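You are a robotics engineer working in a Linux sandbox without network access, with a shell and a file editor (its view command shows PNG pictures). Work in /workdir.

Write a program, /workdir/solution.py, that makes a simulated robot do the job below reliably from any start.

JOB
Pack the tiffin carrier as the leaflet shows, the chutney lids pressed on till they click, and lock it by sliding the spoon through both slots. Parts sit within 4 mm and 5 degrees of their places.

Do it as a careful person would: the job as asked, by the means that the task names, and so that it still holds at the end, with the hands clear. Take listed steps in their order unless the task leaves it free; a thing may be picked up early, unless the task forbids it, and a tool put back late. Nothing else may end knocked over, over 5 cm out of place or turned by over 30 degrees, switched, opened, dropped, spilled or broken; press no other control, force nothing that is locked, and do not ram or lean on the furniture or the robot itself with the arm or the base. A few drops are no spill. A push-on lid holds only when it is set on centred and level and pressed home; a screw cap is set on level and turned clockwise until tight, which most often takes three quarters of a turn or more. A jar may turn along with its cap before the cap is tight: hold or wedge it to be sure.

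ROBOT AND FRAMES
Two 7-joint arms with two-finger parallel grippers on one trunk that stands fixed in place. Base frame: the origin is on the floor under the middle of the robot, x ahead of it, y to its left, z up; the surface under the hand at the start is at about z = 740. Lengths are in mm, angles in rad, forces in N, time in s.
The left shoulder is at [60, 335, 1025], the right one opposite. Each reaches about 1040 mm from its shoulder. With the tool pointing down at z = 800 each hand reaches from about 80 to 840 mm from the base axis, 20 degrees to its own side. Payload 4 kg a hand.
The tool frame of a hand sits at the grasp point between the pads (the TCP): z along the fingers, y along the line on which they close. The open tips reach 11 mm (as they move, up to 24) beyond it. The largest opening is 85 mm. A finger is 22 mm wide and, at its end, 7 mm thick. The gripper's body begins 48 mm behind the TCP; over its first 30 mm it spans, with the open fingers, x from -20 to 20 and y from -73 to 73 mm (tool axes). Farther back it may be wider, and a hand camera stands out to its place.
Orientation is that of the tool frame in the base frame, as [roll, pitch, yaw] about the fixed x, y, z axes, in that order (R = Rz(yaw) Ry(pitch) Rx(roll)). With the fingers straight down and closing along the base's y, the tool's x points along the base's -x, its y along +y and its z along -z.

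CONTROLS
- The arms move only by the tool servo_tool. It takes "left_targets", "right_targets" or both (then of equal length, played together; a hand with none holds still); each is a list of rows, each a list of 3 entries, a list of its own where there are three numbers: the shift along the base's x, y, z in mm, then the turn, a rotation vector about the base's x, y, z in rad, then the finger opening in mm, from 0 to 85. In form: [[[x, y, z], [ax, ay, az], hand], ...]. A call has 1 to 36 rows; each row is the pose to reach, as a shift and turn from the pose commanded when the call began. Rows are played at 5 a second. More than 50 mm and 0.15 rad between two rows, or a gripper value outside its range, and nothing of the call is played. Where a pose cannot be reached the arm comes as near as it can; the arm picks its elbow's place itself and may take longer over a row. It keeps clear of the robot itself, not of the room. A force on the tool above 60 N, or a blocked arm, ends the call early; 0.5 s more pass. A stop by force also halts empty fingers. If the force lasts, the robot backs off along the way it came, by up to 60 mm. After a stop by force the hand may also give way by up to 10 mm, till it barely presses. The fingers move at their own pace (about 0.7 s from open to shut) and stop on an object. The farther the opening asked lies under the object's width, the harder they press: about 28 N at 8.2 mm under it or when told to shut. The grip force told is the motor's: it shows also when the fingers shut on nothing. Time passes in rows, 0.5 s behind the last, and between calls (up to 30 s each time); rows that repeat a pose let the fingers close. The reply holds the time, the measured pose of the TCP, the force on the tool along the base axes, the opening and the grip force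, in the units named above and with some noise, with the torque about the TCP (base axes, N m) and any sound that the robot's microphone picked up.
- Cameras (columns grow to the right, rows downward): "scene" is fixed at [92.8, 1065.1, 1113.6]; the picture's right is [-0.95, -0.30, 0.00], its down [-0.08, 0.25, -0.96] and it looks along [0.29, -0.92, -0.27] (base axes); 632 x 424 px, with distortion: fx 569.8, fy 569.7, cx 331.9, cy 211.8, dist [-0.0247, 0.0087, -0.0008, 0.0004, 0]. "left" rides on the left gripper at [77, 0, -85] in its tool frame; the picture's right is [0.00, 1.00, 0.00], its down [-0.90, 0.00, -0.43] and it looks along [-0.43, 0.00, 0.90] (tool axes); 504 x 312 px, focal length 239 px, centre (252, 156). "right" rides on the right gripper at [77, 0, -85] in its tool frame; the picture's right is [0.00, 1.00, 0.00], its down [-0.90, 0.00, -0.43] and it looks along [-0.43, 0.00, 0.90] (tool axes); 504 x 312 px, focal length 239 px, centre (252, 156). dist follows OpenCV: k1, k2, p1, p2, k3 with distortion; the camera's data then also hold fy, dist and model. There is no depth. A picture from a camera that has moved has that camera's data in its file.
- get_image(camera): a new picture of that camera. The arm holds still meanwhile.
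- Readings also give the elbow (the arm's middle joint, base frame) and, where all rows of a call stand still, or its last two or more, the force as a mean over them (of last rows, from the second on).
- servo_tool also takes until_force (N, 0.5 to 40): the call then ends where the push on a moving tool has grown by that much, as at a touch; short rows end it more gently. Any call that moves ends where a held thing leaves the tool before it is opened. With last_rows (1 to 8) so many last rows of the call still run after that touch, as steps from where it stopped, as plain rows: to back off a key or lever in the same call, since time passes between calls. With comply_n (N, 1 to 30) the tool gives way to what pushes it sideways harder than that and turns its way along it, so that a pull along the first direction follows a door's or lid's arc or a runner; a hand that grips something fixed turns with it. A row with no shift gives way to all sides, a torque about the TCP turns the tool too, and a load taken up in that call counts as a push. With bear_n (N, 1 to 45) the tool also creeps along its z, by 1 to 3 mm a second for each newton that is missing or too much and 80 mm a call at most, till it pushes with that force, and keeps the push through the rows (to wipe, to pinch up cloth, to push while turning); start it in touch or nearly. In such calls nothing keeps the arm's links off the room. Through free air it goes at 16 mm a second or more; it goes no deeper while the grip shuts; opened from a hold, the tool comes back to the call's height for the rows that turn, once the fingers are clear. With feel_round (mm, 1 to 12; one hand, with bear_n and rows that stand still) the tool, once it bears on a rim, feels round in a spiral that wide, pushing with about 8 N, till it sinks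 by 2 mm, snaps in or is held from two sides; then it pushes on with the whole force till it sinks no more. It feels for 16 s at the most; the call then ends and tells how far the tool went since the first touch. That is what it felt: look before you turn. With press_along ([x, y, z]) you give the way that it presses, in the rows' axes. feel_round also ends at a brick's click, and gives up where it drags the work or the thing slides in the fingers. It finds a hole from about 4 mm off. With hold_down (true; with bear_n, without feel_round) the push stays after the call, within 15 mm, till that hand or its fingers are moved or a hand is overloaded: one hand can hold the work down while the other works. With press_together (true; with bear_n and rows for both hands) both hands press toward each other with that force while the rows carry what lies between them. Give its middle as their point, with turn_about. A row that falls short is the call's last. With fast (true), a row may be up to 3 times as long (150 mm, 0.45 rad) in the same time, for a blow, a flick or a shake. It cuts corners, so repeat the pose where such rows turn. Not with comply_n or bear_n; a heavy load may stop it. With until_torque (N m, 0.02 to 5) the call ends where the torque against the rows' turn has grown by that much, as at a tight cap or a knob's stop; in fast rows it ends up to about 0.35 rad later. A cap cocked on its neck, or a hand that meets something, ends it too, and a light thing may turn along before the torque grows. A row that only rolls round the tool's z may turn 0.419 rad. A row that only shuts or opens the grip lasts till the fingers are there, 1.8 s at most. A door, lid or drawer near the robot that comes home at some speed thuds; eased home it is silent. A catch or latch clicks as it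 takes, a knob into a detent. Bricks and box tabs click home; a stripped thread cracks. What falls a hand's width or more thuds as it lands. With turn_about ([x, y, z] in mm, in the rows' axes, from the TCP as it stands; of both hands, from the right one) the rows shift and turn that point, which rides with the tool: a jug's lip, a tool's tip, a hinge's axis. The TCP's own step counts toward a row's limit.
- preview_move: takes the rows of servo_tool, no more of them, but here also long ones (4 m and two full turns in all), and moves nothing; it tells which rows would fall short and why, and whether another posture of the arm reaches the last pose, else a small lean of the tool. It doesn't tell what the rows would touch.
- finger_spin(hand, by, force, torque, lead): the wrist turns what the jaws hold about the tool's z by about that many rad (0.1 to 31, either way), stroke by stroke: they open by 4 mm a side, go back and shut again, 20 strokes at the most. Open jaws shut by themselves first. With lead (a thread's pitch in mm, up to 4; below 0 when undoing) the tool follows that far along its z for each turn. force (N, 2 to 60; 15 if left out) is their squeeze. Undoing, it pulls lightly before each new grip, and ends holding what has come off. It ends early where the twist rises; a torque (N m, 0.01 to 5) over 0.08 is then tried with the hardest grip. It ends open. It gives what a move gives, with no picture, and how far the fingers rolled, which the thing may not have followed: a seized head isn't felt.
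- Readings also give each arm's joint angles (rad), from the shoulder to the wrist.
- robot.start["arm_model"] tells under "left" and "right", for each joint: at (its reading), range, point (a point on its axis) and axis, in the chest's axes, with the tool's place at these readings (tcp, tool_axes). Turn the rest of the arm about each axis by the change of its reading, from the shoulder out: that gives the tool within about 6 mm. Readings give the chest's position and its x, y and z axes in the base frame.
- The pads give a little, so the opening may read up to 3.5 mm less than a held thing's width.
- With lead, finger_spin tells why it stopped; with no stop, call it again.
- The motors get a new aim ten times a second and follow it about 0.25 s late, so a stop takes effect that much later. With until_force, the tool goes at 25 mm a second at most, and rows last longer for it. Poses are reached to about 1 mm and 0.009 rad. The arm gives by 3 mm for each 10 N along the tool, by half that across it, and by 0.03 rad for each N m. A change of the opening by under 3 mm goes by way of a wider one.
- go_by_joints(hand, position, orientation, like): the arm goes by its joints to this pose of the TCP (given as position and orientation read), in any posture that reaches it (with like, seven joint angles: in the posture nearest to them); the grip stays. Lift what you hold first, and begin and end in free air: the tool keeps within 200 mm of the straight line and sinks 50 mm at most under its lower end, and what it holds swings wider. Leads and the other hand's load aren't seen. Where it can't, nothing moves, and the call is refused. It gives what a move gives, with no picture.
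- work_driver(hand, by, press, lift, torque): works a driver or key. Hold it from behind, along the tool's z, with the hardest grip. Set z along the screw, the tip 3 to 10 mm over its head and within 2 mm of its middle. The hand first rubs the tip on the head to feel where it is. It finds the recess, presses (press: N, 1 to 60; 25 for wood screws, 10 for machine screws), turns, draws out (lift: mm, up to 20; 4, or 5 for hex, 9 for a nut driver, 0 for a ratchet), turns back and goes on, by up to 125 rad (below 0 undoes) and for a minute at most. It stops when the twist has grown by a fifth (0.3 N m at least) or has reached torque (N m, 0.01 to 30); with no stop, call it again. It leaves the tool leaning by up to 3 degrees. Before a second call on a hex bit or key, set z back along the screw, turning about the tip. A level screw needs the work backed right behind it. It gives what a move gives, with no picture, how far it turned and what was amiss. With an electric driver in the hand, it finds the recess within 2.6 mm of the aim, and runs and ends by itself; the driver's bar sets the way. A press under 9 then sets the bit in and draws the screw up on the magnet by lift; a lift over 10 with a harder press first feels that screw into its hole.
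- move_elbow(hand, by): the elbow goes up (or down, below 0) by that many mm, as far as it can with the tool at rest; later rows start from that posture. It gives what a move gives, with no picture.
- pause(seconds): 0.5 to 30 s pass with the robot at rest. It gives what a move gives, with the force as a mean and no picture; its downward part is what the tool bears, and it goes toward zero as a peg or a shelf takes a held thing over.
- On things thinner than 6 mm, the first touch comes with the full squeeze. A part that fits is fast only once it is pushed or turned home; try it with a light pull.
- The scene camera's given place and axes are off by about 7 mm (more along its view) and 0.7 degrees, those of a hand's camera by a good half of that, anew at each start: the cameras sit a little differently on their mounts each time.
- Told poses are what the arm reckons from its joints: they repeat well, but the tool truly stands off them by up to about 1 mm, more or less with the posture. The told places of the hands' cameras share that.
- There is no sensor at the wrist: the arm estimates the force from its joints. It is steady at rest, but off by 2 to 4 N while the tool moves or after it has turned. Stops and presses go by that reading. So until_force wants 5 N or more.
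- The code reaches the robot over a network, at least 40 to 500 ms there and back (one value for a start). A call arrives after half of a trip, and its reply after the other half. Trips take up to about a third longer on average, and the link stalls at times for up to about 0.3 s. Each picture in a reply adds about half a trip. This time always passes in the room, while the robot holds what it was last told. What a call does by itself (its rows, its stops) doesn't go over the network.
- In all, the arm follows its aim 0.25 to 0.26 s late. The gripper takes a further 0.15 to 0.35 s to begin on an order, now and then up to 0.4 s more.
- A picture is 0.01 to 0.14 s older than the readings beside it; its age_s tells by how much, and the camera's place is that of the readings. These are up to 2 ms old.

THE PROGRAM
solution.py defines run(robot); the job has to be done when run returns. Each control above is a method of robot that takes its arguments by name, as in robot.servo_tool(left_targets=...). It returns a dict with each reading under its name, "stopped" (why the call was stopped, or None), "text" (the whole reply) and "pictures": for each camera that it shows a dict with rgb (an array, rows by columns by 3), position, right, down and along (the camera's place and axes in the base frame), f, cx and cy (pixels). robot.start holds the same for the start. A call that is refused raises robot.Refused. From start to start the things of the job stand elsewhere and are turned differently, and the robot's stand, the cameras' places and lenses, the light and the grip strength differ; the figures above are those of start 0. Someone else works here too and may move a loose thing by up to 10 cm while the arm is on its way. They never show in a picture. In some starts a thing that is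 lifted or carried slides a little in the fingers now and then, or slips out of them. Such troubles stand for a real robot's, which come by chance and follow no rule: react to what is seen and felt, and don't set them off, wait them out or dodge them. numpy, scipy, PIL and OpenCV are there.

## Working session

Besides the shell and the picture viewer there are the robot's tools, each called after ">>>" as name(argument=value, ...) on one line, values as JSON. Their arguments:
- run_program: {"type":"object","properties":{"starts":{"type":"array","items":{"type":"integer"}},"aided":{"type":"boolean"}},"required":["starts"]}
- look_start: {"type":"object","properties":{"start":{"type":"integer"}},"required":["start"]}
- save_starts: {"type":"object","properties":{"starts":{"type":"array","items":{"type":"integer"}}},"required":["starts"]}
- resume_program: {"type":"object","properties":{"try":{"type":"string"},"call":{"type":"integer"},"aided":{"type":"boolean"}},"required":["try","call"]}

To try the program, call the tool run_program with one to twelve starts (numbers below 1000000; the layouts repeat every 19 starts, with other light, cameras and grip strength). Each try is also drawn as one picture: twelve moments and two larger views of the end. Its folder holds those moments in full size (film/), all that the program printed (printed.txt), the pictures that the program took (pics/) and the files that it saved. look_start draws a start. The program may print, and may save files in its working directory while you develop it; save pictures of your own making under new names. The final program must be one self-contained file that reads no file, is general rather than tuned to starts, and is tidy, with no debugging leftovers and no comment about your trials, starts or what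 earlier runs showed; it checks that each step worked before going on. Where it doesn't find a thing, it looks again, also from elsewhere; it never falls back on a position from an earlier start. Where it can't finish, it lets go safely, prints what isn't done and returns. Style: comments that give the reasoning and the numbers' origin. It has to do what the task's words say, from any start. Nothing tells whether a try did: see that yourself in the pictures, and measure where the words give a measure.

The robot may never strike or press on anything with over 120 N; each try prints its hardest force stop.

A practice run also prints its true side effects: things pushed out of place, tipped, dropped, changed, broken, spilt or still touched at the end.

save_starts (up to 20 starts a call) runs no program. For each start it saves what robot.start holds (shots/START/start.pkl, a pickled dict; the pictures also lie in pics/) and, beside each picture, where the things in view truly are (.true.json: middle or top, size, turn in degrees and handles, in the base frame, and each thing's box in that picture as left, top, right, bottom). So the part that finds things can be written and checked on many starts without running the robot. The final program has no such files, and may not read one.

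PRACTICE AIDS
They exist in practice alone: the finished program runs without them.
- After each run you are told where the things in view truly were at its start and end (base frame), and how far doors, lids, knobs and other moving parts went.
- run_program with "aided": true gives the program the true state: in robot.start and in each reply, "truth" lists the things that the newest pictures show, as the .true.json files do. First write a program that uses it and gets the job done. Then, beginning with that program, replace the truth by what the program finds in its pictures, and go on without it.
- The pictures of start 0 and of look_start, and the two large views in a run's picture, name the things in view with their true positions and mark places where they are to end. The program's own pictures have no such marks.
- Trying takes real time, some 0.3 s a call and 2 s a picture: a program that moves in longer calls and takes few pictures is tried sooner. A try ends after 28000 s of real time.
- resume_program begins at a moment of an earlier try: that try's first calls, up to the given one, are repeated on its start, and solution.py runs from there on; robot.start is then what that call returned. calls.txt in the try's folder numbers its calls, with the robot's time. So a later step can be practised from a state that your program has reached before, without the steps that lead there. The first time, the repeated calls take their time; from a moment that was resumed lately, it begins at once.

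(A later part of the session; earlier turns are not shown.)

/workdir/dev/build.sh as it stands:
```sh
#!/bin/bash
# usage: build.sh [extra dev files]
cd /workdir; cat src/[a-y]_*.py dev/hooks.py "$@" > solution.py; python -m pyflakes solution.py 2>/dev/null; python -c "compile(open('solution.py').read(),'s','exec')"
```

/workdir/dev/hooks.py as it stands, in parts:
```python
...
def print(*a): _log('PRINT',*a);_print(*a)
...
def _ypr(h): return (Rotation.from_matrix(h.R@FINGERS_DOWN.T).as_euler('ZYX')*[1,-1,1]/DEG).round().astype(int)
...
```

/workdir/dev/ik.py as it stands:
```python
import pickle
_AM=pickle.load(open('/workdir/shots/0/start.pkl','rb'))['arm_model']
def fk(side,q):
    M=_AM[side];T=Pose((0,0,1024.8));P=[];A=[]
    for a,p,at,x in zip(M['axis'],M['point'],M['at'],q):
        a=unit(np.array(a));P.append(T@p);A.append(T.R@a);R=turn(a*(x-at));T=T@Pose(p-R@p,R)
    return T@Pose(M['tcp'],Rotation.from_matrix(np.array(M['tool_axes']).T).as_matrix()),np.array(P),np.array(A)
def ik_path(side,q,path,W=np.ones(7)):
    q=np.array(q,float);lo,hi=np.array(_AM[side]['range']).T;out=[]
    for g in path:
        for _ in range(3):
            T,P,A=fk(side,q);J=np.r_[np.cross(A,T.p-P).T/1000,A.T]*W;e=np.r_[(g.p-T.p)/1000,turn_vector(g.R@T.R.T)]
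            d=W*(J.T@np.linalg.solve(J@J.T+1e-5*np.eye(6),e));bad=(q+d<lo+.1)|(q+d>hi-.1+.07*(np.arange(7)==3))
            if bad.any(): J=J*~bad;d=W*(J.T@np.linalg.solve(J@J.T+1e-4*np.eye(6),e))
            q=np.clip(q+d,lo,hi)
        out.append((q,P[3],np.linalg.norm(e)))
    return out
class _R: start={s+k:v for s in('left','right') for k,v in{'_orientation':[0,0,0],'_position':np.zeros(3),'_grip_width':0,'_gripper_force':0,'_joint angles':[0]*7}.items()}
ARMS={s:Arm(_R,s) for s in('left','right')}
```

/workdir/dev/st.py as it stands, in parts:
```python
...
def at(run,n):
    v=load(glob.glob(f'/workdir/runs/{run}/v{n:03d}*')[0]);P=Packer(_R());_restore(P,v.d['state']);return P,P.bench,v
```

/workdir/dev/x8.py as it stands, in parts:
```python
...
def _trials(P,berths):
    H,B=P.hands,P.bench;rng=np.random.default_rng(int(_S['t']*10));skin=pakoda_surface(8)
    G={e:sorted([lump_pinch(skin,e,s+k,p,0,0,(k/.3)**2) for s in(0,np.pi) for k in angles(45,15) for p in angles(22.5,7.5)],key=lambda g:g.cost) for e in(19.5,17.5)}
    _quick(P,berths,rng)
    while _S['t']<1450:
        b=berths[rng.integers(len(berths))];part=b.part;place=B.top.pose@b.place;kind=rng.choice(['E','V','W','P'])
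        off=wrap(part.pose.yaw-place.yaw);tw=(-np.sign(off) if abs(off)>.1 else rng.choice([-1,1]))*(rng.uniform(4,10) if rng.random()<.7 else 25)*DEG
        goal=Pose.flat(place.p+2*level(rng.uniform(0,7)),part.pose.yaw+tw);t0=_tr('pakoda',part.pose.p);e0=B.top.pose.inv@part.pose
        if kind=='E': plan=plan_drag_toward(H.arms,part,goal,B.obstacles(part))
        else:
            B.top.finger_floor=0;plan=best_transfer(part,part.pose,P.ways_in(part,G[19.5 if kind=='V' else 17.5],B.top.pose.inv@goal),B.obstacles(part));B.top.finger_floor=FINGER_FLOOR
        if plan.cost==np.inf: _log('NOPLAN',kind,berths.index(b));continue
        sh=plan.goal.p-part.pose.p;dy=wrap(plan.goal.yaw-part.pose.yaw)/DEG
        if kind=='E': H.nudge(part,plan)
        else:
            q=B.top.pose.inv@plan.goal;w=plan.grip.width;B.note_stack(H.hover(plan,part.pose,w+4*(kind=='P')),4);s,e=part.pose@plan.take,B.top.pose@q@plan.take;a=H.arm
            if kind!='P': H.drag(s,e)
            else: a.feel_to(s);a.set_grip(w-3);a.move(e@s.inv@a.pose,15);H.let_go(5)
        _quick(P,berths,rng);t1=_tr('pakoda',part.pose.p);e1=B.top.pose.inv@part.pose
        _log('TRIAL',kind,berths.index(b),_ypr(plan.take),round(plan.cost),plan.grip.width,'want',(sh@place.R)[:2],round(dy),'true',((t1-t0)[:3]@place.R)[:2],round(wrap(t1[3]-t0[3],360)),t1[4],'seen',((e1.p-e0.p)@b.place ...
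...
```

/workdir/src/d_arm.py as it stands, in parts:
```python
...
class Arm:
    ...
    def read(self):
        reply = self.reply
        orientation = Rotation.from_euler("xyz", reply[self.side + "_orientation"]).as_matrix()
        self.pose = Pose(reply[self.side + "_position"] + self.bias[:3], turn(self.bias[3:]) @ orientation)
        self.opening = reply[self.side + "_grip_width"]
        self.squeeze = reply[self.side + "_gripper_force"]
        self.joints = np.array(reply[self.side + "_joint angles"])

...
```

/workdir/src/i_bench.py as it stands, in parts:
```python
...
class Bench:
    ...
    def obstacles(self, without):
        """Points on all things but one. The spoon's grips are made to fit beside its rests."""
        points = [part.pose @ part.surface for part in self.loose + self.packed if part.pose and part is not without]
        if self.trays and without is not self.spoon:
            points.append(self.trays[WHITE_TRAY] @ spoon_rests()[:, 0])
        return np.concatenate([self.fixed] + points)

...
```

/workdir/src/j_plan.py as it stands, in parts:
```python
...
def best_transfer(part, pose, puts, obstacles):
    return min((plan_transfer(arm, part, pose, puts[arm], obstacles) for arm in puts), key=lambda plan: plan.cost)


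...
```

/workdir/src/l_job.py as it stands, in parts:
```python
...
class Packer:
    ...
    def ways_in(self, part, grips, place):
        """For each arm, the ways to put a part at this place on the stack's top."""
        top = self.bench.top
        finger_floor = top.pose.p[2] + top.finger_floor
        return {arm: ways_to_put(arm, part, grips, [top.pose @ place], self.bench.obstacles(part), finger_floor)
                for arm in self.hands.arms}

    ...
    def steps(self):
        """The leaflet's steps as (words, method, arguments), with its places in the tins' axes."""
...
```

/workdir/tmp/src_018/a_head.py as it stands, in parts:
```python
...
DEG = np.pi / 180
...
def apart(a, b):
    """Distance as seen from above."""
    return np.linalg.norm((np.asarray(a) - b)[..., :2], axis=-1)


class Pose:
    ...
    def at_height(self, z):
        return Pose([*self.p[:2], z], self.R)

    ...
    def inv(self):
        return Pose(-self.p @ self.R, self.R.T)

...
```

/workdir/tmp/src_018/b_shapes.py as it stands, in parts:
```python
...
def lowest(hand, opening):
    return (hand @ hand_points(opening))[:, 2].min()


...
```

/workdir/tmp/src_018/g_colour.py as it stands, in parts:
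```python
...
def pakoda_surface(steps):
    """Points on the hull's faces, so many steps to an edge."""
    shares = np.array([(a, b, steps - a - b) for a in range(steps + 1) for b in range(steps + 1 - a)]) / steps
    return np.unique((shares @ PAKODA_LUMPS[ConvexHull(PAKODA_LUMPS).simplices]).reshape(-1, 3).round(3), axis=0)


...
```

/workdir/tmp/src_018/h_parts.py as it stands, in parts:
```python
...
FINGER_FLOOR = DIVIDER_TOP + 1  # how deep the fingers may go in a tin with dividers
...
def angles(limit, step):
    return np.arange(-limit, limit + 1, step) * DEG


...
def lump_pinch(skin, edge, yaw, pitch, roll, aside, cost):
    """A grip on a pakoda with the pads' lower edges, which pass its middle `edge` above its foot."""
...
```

```bash
cd /workdir && cat dev/st.py && ls runs | tail -15 && ls runs/018_start77 | head -5 && grep -n "REL\|look v" runs/018_start77/log.txt | sed -n 55,64p; ls dev | tr '\n' ' '
```

```text
exec(open('/workdir/dev/lib.py').read())
class _R:
    Refused=RuntimeError
    start={s+k:v for s in('left','right') for k,v in {'_position':np.zeros(3),'_orientation':np.zeros(3),'_grip_width':85,'_gripper_force':0,'_joint angles':np.zeros(7)}.items()}
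_h=open('/workdir/dev/hooks.py').read();exec(_h[_h.index('def _parts'):_h.index('_init0=')]);exec(_h[_h.index('def _ypr'):_h.index('_NM=')])
def at(run,n):
    v=load(glob.glob(f'/workdir/runs/{run}/v{n:03d}*')[0]);P=Packer(_R());_restore(P,v.d['state']);return P,P.bench,v
017_start53
017_start58
017_start60
018_start68
018_start69
018_start70
018_start71
018_start72
018_start73
018_start74
018_start75
018_start76
018_start77
018_start78
018_start79
calls.txt
film
film.png
log.txt
pics
245:763s c355 PLAN pakoda left RELAY 4.1 [90  0  0] goal [491.3 -46.8 744. ] [-0.1  0.  28.9] room 8.3 14.9s real 1692
248:789s c363 look v054_l_hover__look [ 369.5 -136.1  822.8] [83  0  0] w 46.8 q3 -0.1
254:819s c378 look v055_l_look_at__look [487.  -37.2 884.4] [ 74 -13  -3] w 85.2 q3 -0.3
260:839s c386 look v056_r_hover__look [491.1 -45.9 825. ] [-47   0   0] w 46.4 q3 -0.1
264:854s c393 look v057_r_check_load__look [ 444.6  157.8 1000.9] [-5  0  0] w 27.2 q3 -0.3
268:860s c397 look v058_r_check_load__look [443.  159.1 841.2] [-4  0  0] w 27.2 q3 -0.3
274:880s c407 look v059_r_look_at__look [478.7 126.1 979.8] [-105  -25    0] w 84.8 q3 -0.1
290:896s c415 look v060_l_look_at__look [366.3 569.7 972.3] [105 -25   0] w 85.2 q3 0.2
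296:908s c421 look v061_l_hover__look [440.2 538.4 845.9] [-90   0   0] w 20.4 q3 0.4
300:917s c426 look v062_l_check_load__look [440.6 538.  845.8] [-90   0   0] w 4.0 q3 0.4
ba0.py ba1.py ba2.py base.py build.sh cal0.pkl cal7.pkl e1.py e2.py e3.py e4.py e5.py e6.py ed.py geo.py hooks.py ik.py layouts.py lg.sh lib.py m1.py m2.py m3.py m4.py m5.py mock.py montage.py pk.py pv.py resume.py st.py t10.py t11.py t12.py t13.py t14.py t15.py t16.py t17.py t18.py t19.py t20.py t21.py t22.py t23.py t24.py t25.py t26.py t27.py t28.py t29.py t3.py t30.py t31.py t32.py t33.py t34.py t35.py t36.py t37.py t38.py t39.py t4.py t40.py t41.py t42.py t43.py t44.py t45.py t46.py t47.py t48.py t49.py t5.py t50.py t51.py t52.py t53.py t54.py t55.py t6.py t60.py t61.py t62.py t63.py t64.py t65.py t66.py t67.py t7.py t8.py t9.py t_cal.py t_pad.py t_pad2.py x1.py x2.py x3.py x4.py x5.py x6.py x7.py x8.py 
```

```bash
cd /workdir && cat src/b_shapes.py && grep -n "def clearance" -A22 src/*.py | head -70
```

```text
# ---------------------------------------------------------------- the hand's shape

def tip_reach(opening):
    """How far the tips stand beyond the TCP. They swing on 57 mm links: 11 mm open, 24 shut."""
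    return np.sqrt(57.0 ** 2 - (opening / 2 - 6.0) ** 2) - 32.7


@functools.lru_cache(256)
def finger_boxes(opening):
    """Both fingers as (low, high) corners in tool axes, measured with the other hand's camera."""
    half, tip = opening / 2, tip_reach(opening)
    boxes = [((-11, half, tip - 38), (11, half + 7.5, tip)),                # pad
             ((-8, half, tip - 38), (8, half + 13.5, tip - 6.5)),           # its backing
             ((-14, half, tip - 44), (14, half + 18, tip - 38))]            # its joint
    for share in (0.25, 0.5, 0.75, 1.0):                                    # the slanting links
        out = half + 30 + share * max(37 - half, 0)
        bottom = tip - 43 + (share - 0.25) * (-25 - tip)
        thick = 14 if share == 0.25 else 19.5
        boxes.append(((-thick, min(half, 25), -92), (thick, out, bottom)))
    boxes = np.array(boxes, float)
    return np.concatenate([boxes, np.sort(boxes * [1, -1, 1], axis=1)])


BODY_BOXES = np.array([((-21, -42, -100), (21, 42, -47)),       # palm
                       ((-30, -40, -100), (30, 40, -78)),
                       ((-57, -14, -122), (-30, 14, -82)),      # plug
                       ((63, -15, -116), (100, 15, -82)),       # camera
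                       ((30, -15, -128), (70, 15, -104)),       # its bracket
                       ((0, -47, -175), (78, 47, -137)),        # the wrist's sensor housing
                       ((-55, -55, -370), (55, 55, -245))], float)  # wrist joint
WRIST_RADIUS = 39.0  # from 100 mm behind the TCP


@functools.lru_cache(256)
def hand_points(opening):
    """Corners and midpoints of all the hand's boxes."""
    boxes = np.concatenate([finger_boxes(opening), BODY_BOXES])
    shares = np.array(list(itertools.product((0, 0.5, 1), repeat=3)))
    return (boxes[:, :1] + shares * (boxes[:, 1:] - boxes[:, :1])).reshape(-1, 3)


def lowest(hand, opening):
    return (hand @ hand_points(opening))[:, 2].min()


def clearance(pose, opening, points, enough=12.0):
    """The least distance between the hand and any of the points."""
    local = pose.inv @ points
    local = local[(abs(local - [20, 0, -170]) < np.add([80, 73, 195], enough)).all(1)]
    boxes = np.concatenate([finger_boxes(opening), BODY_BOXES])[:, :, None]
    gaps = np.linalg.norm(np.maximum(np.maximum(boxes[:, 0] - local, local - boxes[:, 1]), 0), axis=2)
    wrist = np.maximum(apart(local, 0) - WRIST_RADIUS, local[:, 2] + 100)
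    return min(gaps.min(initial=enough), wrist.min(initial=enough))


src/b_shapes.py:46:def clearance(pose, opening, points, enough=12.0):
src/b_shapes.py-47-    """The least distance between the hand and any of the points."""
src/b_shapes.py-48-    local = pose.inv @ points
src/b_shapes.py-49-    local = local[(abs(local - [20, 0, -170]) < np.add([80, 73, 195], enough)).all(1)]
src/b_shapes.py-50-    boxes = np.concatenate([finger_boxes(opening), BODY_BOXES])[:, :, None]
src/b_shapes.py-51-    gaps = np.linalg.norm(np.maximum(np.maximum(boxes[:, 0] - local, local - boxes[:, 1]), 0), axis=2)
src/b_shapes.py-52-    wrist = np.maximum(apart(local, 0) - WRIST_RADIUS, local[:, 2] + 100)
src/b_shapes.py-53-    return min(gaps.min(initial=enough), wrist.min(initial=enough))
src/b_shapes.py-54-
src/b_shapes.py-55-
```

```bash
cd /workdir && cat > dev/t68.py <<'EOF'
exec(open('/workdir/dev/st.py').read())
import time
skin=pakoda_surface(8)
G={e:sorted([lump_pinch(skin,e,s+k,p,0,a,(k/.3)**2+(a/5)**2) for s in(0,np.pi) for k in angles(30,10) for p in angles(30,7.5) for a in(-4,0,4) if a*p>=0],key=lambda g:g.cost) for e in(19.5,17.5,15.5)}
for run,n in (('018_start77',59),('018_start68',56),('018_start69',56)):
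    P,B,v=at(run,n);bs=P.steps()[1][2];print(run,B.top.name,B.top.pose.p,B.top.pose.yaw/DEG)
    for b in bs:
        place=B.top.pose@b.place;part=min(B.pakodas,key=lambda p:apart(p.pose.p,place.p))
        if apart(part.pose.p,place.p)>10: continue
        for e in G:
            B.top.finger_floor=0;t=time.time()
            plan=best_transfer(part,part.pose,P.ways_in(part,G[e],b.place),B.obstacles(part))
            print(round(b.place.yaw/DEG),e,round(plan.cost,1),plan.take and (_ypr(plan.take),plan.grip.width,round(lowest(plan.take,plan.grip.width),1)),round(time.time()-t,1))
EOF
python dev/t68.py
```

```text
018_start77 red tin [487.92 158.94 746.  ] -94.52229114851322
30 19.5 inf None 1.0
30 17.5 inf None 1.0
30 15.5 inf None 1.0
150 19.5 inf None 0.8
150 17.5 inf None 0.8
150 15.5 inf None 0.9
-150 19.5 8.7 (array([180, -22,   0]), 19, np.float64(15.3)) 0.8
-150 17.5 11.8 (array([180, -22,   0]), 22, np.float64(13.3)) 0.8
-150 15.5 22.1 (array([180, -22,   0]), 25, np.float64(11.3)) 0.9
-30 19.5 12.9 (array([180, -22,   0]), 19, np.float64(16.8)) 0.9
-30 17.5 18.9 (array([180, -22,   0]), 22, np.float64(14.8)) 0.9
-30 15.5 inf None 1.0
90 19.5 3.3 (array([180,   0,   0]), 17, np.float64(19.5)) 0.7
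90 17.5 4.4 (array([180,   0,   0]), 21, np.float64(17.5)) 0.8
90 15.5 8.6 (array([180,   0,   0]), 24, np.float64(15.5)) 0.8
-90 19.5 6.5 (array([180,   0,   0]), 17, np.float64(19.5)) 0.9
-90 17.5 8.3 (array([180,   0,   0]), 21, np.float64(17.5)) 1.1
-90 15.5 11.1 (array([180,   0,   0]), 24, np.float64(15.5)) 1.2
018_start68 red tin [408.67 107.96 746.  ] -80.03904544848673
30 19.5 6.9 (array([180, -22,   0]), 19, np.float64(15.3)) 1.1
30 17.5 8.7 (array([180, -22,   0]), 22, np.float64(13.3)) 0.9
30 15.5 12.0 (array([180, -22,   0]), 25, np.float64(11.3)) 1.0
150 19.5 inf None 0.9
150 17.5 inf None 0.9
150 15.5 inf None 0.9
-150 19.5 inf None 0.9
-150 17.5 inf None 0.9
-150 15.5 inf None 1.0
-30 19.5 11.4 (array([180, -22,   0]), 19, np.float64(15.3)) 0.9
-30 17.5 12.7 (array([170, -30,   0]), 23, np.float64(14.0)) 0.9
-30 15.5 13.2 (array([170, -30,   0]), 25, np.float64(12.0)) 0.9
90 19.5 3.8 (array([0, 0, 0]), 17, np.float64(19.5)) 1.0
90 17.5 5.0 (array([0, 0, 0]), 21, np.float64(17.5)) 1.0
90 15.5 8.6 (array([0, 0, 0]), 24, np.float64(15.5)) 1.1
018_start69 red tin [401. 154. 746.] -179.63982793767386
30 19.5 inf None 0.9
30 17.5 inf None 0.9
30 15.5 inf None 0.9
150 19.5 inf None 0.8
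150 17.5 inf None 0.8
150 15.5 inf None 0.8
-150 19.5 10.1 (array([180, -22,   0]), 19, np.float64(15.3)) 0.8
-150 17.5 12.2 (array([-170,  -30,    0]), 23, np.float64(14.0)) 0.8
-150 15.5 13.6 (array([-170,  -30,    0]), 26, np.float64(12.0)) 0.8
-30 19.5 inf None 0.9
-30 17.5 inf None 1.0
-30 15.5 inf None 0.9
90 19.5 3.9 (array([0, 0, 0]), 17, np.float64(19.5)) 1.1
90 17.5 4.8 (array([0, 0, 0]), 21, np.float64(17.5)) 1.0
90 15.5 8.6 (array([0, 0, 0]), 24, np.float64(15.5)) 1.1
```

```bash
cd /workdir && cat > dev/t68.py <<'EOF'
exec(open('/workdir/dev/st.py').read())
import time
skin=pakoda_surface(8)
G=sorted([lump_pinch(skin,19.5,s+k,p,0,a,(k/.3)**2+(a/5)**2) for s in(0,np.pi) for k in angles(30,5) for p in angles(45,7.5) for a in(-4,0,4) if a*p>=0],key=lambda g:g.cost)
for run,n in (('018_start77',59),('018_start69',56)):
    P,B,v=at(run,n);bs=P.steps()[1][2];print(run,B.top.name,B.top.pose.p,B.top.pose.yaw/DEG)
    for b in bs[:4]:
        place=B.top.pose@b.place;part=min(B.pakodas,key=lambda p:apart(p.pose.p,place.p))
        if apart(part.pose.p,place.p)>10: continue
        print('berth',round(b.place.yaw/DEG),(place.inv@part.pose).p,round((place.inv@part.pose).yaw/DEG))
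        for nm,g in (('fill',part.grips),('V',G)):
            W=P.ways_in(part,g,b.place)
            for a in W: print('  ',nm,a.side,[(round(c),*_ypr(g.hand)[:2].tolist()) for c,g,_ in W[a][:5]])
EOF
python dev/t68.py
```

```text
018_start77 red tin [487.92 158.94 746.  ] -94.52229114851322
berth 30 [-0.56 -0.68  0.  ] -177
   fill left [(25, 180, -22), (28, 180, -22), (28, -175, -22), (30, 180, -22), (31, 180, -22)]
   fill right [(36, 15, 22), (39, 15, 22), (40, 15, 30), (40, -165, -30), (44, 15, 30)]
   V left [(7, -165, -30), (8, 180, -22), (8, -175, -22), (9, 180, -22), (10, 15, 22)]
   V right [(7, -165, -30), (10, 15, 22), (11, -165, -30), (13, 15, 30), (14, 15, 30)]
berth 150 [-0.1   0.67  0.  ] 180
   fill left [(25, -175, -22), (26, 180, -22), (28, -175, -22), (29, 180, -22), (31, -175, -22)]
   fill right [(25, -175, -22), (26, 180, -22), (28, -175, -22), (29, 180, -22), (31, -175, -22)]
   V left [(6, 180, -22), (7, -175, -22), (8, -15, 30), (8, 165, -30), (9, 170, -30)]
   V right [(6, 180, -22), (7, -175, -22), (8, 165, -30), (9, 170, -30), (11, 165, -30)]
berth -150 [-0.4   0.81 -0.01] 1
   fill left [(25, 175, -22), (26, 180, -22), (29, 175, -22), (29, 180, -22), (31, 175, -22)]
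   fill right [(25, 175, -22), (26, 180, -22), (29, 175, -22), (29, 180, -22), (31, 175, -22)]
   V left [(5, 180, -22), (6, 175, -22), (8, 15, 30), (9, -170, -30), (11, 15, 30)]
   V right [(5, 180, -22), (6, 175, -22), (8, 15, 30), (8, -165, -30), (9, -170, -30)]
berth -30 [-0.4  -1.57  0.  ] 0
   fill left [(34, 180, -22), (36, -175, -22), (38, -175, -22), (39, 180, -22), (40, 180, -22)]
   fill right []
   V left [(7, 180, -22), (12, -15, 22), (13, -15, 30), (13, 165, -30), (14, -15, 30)]
   V right []
018_start69 red tin [401. 154. 746.] -179.63982793767386
berth 30 [-1.19 -0.46 -0.  ] 155
   fill left [(24, 180, -22), (26, 180, -22), (27, -175, -22), (29, 180, -22), (30, 180, -22)]
   fill right []
   V left [(7, 180, -22), (7, -165, -30), (8, 180, -22), (8, -175, -22), (8, 15, 22)]
   V right []
berth 150 [ 1.52  0.14 -0.01] 178
   fill left [(24, 180, -22), (25, -175, -22), (28, 180, -22), (28, -175, -22), (31, 180, -22)]
   fill right [(24, 180, -22), (25, -175, -22), (28, 180, -22), (28, -175, -22), (31, 180, -22)]
   V left [(5, 180, -22), (6, -175, -22), (8, 165, -30), (9, 170, -30), (11, 165, -30)]
   V right [(5, 180, -22), (6, -175, -22), (8, -15, 30), (8, 165, -30), (9, 170, -30)]
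berth -150 [ 0.23 -0.14 -0.01] -1
   fill left [(25, 175, -22), (25, 180, -22), (29, 175, -22), (29, 180, -22), (31, 175, -22)]
   fill right [(25, 175, -22), (25, 180, -22), (29, 175, -22), (29, 180, -22), (31, 175, -22)]
   V left [(6, 180, -22), (7, 175, -22), (7, 15, 30), (7, -165, -30), (9, -170, -30)]
   V right [(6, 180, -22), (7, 175, -22), (7, -165, -30), (9, -170, -30), (11, -165, -30)]
berth -30 [0.39 1.47 0.01] -176
   fill left [(37, -15, 22), (40, -15, 22), (41, -15, 30), (44, -15, 30), (44, -15, 22)]
   fill right [(24, 180, -22), (27, 175, -22), (28, 180, -22), (29, 180, -22), (30, 180, -22)]
   V left [(9, -15, 30), (10, -15, 22), (11, -15, 30), (16, -20, 30), (18, -15, 37)]
   V right [(8, 180, -22), (8, 175, -22), (8, 165, -30), (9, -15, 30), (10, -15, 22)]
```

```bash
cd /workdir && python - <<'EOF'
s=open('dev/x8.py').read()
s=s.replace("sorted([lump_pinch(skin,e,s+k,p,0,0,(k/.3)**2) for s in(0,np.pi) for k in angles(45,15) for p in angles(22.5,7.5)],key=lambda g:g.cost)","sorted([lump_pinch(skin,e,s+k,p,0,a,(k/.2)**2+(a/5)**2) for s in(0,np.pi) for k in angles(20,5) for p in angles(30,7.5) for a in(-4,0,4) if a*p>0 or a==p==0],key=lambda g:g.cost)")
s=s.replace("B.top.finger_floor=0;plan=","B.top.finger_floor=FINGER_FLOOR-1;plan=")
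s=s.replace("q=B.top.pose.inv@plan.goal;","q=B.top.pose.inv@plan.goal.at_height(part.pose.p[2]);")
open('dev/x8.py','w').write(s)
EOF
sed -n 1,60p dev/mock.py | cut -c1-260
```

```text
# kinematic mock: whole job without vision; reports joint margins, elbow height, troubles
__name__='x';exec(open('/workdir/dev/t13.py').read());exec(open('/workdir/dev/ik.py').read())
class Mock:
    class Refused(Exception): pass
    def __init__(s,P):
        s.P=P;s.q={a.side:a.posture(a.home) for a in P.hands.arms};s.t=0;s.g=dict(left=85,right=85);s.notes=[];s.low=2000;s.q7=0;s.pics=0
        for a in P.hands.arms: s.q[a.side]=ik_path(a.side,s.q[a.side],[a.home])[-1][0]
    def reply(s,stopped=None):
        r=dict(stopped=stopped,heard='click')
        for k,q in s.q.items():
            T,Pn,_=fk(k,q);r.update({k+'_position':T.p,k+'_orientation':Rotation.from_matrix(T.R).as_euler('xyz'),k+'_grip_width':s.g[k],k+'_gripper_force':0,k+'_joint angles':q,k+'_elbow':Pn[3],k+'_wrist_force':[0,0,0]})
        return r
    def where(s): return '/'.join(f.name for f in __import__('traceback').extract_stack()[4:-3] if f.name not in('follow','servo','attempt','pack'))
    def servo_tool(s,**k):
        for side in s.q:
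            if side+'_targets' in k:
                rows=k[side+'_targets'];T=fk(side,s.q[side])[0];path=[Pose(T.p+p,turn(w)@T.R) for p,w,g in rows]
                assert len(rows)<=36
                for a,b in zip([T]+path,path): assert np.linalg.norm(a.p-b.p)<50 and np.linalg.norm(turn_vector(a.R@b.R.T))<.15,s.where()
                o=ik_path(side,s.q[side],path);s.q[side]=o[-1][0];s.g[side]=rows[-1][2];s.t+=.2*len(rows)+.9
                low=min(e[2] for _,e,_ in o);q7=max(abs(q[6]) for q,_,_ in o);q4=min(q[3] for q,_,_ in o);q6=max(abs(q[5]) for q,_,_ in o);q5=max(abs(q[4]) for q,_,_ in o);err=max(e for _,_,e in o)
                def body(k,q):
                    T,Pn,_=fk(k,q);return np.concatenate([np.linspace(Pn[1],Pn[3],10),np.linspace(Pn[3],Pn[5],10),np.linspace(Pn[5],T.p,10)])
                other=[k for k in s.q if k!=side][0];ob=np.r_[body(other,s.q[other]),np.linspace([-66,0,900],[-66,0,1700],20)];gap=min(np.linalg.norm(body(side,q)[:,None]-ob,axis=2).min() for q,_,_ in o[::-4])
                if gap<150: s.notes.append(f'  GAP {gap:.0f} {s.where()}')
                s.low=min(s.low,low);s.q7=max(s.q7,q7)
                if low<1120 or q7>2.9 or err>.004 or q4<.2 or q6>1.93 or q5>2.5: s.notes.append(f'  {side} low{low:.0f} q7 {q7:.2f} q4 {q4:.2f} q5 {q5:.1f} q6 {q6:.2f} err {err*1000:.0f} {T.p.round()}>{path[-1].p.round()} {s.where()}')
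        return s.reply()
    def pause(s,seconds): s.t+=seconds+.5;return s.reply()
    def go_by_joints(s,hand,position,orientation,like):
        s.q[hand]=ik_path(hand,like,[Pose(position,Rotation.from_euler('xyz',orientation).as_matrix())])[-1][0];s.t+=4;return s.reply()
    def move_elbow(s,hand,by):
        q=s.q[hand];T=fk(hand,q)[0];s.t+=2.5
        for _ in range(60):
            _,Pn,A=fk(hand,q);n=np.linalg.svd(np.r_[np.cross(A,T.p-Pn).T/1000,A.T])[2][-1]*.05
            c=max((q+n,q-n),key=lambda c:fk(hand,c)[1][3][2])
            if fk(hand,c)[1][3][2]<=Pn[3][2] or abs(c[6])>2.9: break
            q=ik_path(hand,c,[T])[-1][0]
        s.q[hand]=q;return s.reply()
    def get_image(s,camera):
        C=fk(camera,s.q[camera])[0]@MOUNT;s.t+=1.5;s.pics+=1
        return dict(pictures={camera:dict(rgb=np.zeros((312,504,3)),f=239,cx=252,cy=156,position=C.p,right=C.R[:,0],down=C.R[:,1],along=C.R[:,2])})
rng=np.random.default_rng(0)
Part.sight=lambda s,v,g,*a,**k:(g,.9);Part.sight_held=lambda s,v,g:(g,.9);Part.refine=lambda s,v,g,k:(g,.9);Part.colouring=lambda *a:1
search_edges=lambda v,m,g,*a,**k:(g,.9);fit_edges=lambda v,m,g,*a,**k:g;View.tinted=lambda s,t:s
Threader.carrier_shift=lambda *a:0;Threader.gauge_spoon=lambda *a:True
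def _close(s,w,f): s.set_grip(w);s.shut=w;s.robot.t+=2
Arm.close_on=_close;Arm.is_holding=lambda s:s.grip==getattr(s,'shut',0)
Bench.note_all=lambda *a:None;toppling=lambda *a:None;Arm.touch_down=lambda *a:True
_plan0=plan_move
def plan_move(*a):
    p,d=_plan0(*a);PL.append(f"{a[1].name[:3]}{p.arm and p.arm.side[0].upper()}{p.cost:.0f}{'' if d else '*'}");return p,d
if os.environ.get('EXTRA'): exec(open(os.environ['EXTRA']).read())
for s in map(int,sys.argv[1:]):
    t0=time.time();P=packer(s);M=Mock(P);P.troubles=(Trouble,Mock.Refused);PL=[]
    for a in P.hands.arms: a.robot=M;a.strength=30;a.take_in(M.reply())
    P.pack();print(s,f'sim {M.t:.0f} pics {M.pics} low {M.low:.0f} q7 {M.q7:.2f}',*PL,f'({time.time()-t0:.0f}s)');[print(n[:170]) for n in M.notes[:4]];sys.stdout.flush()
```

```bash
cd /workdir && dev/build.sh dev/x8.py
```

```text
(no output)
```

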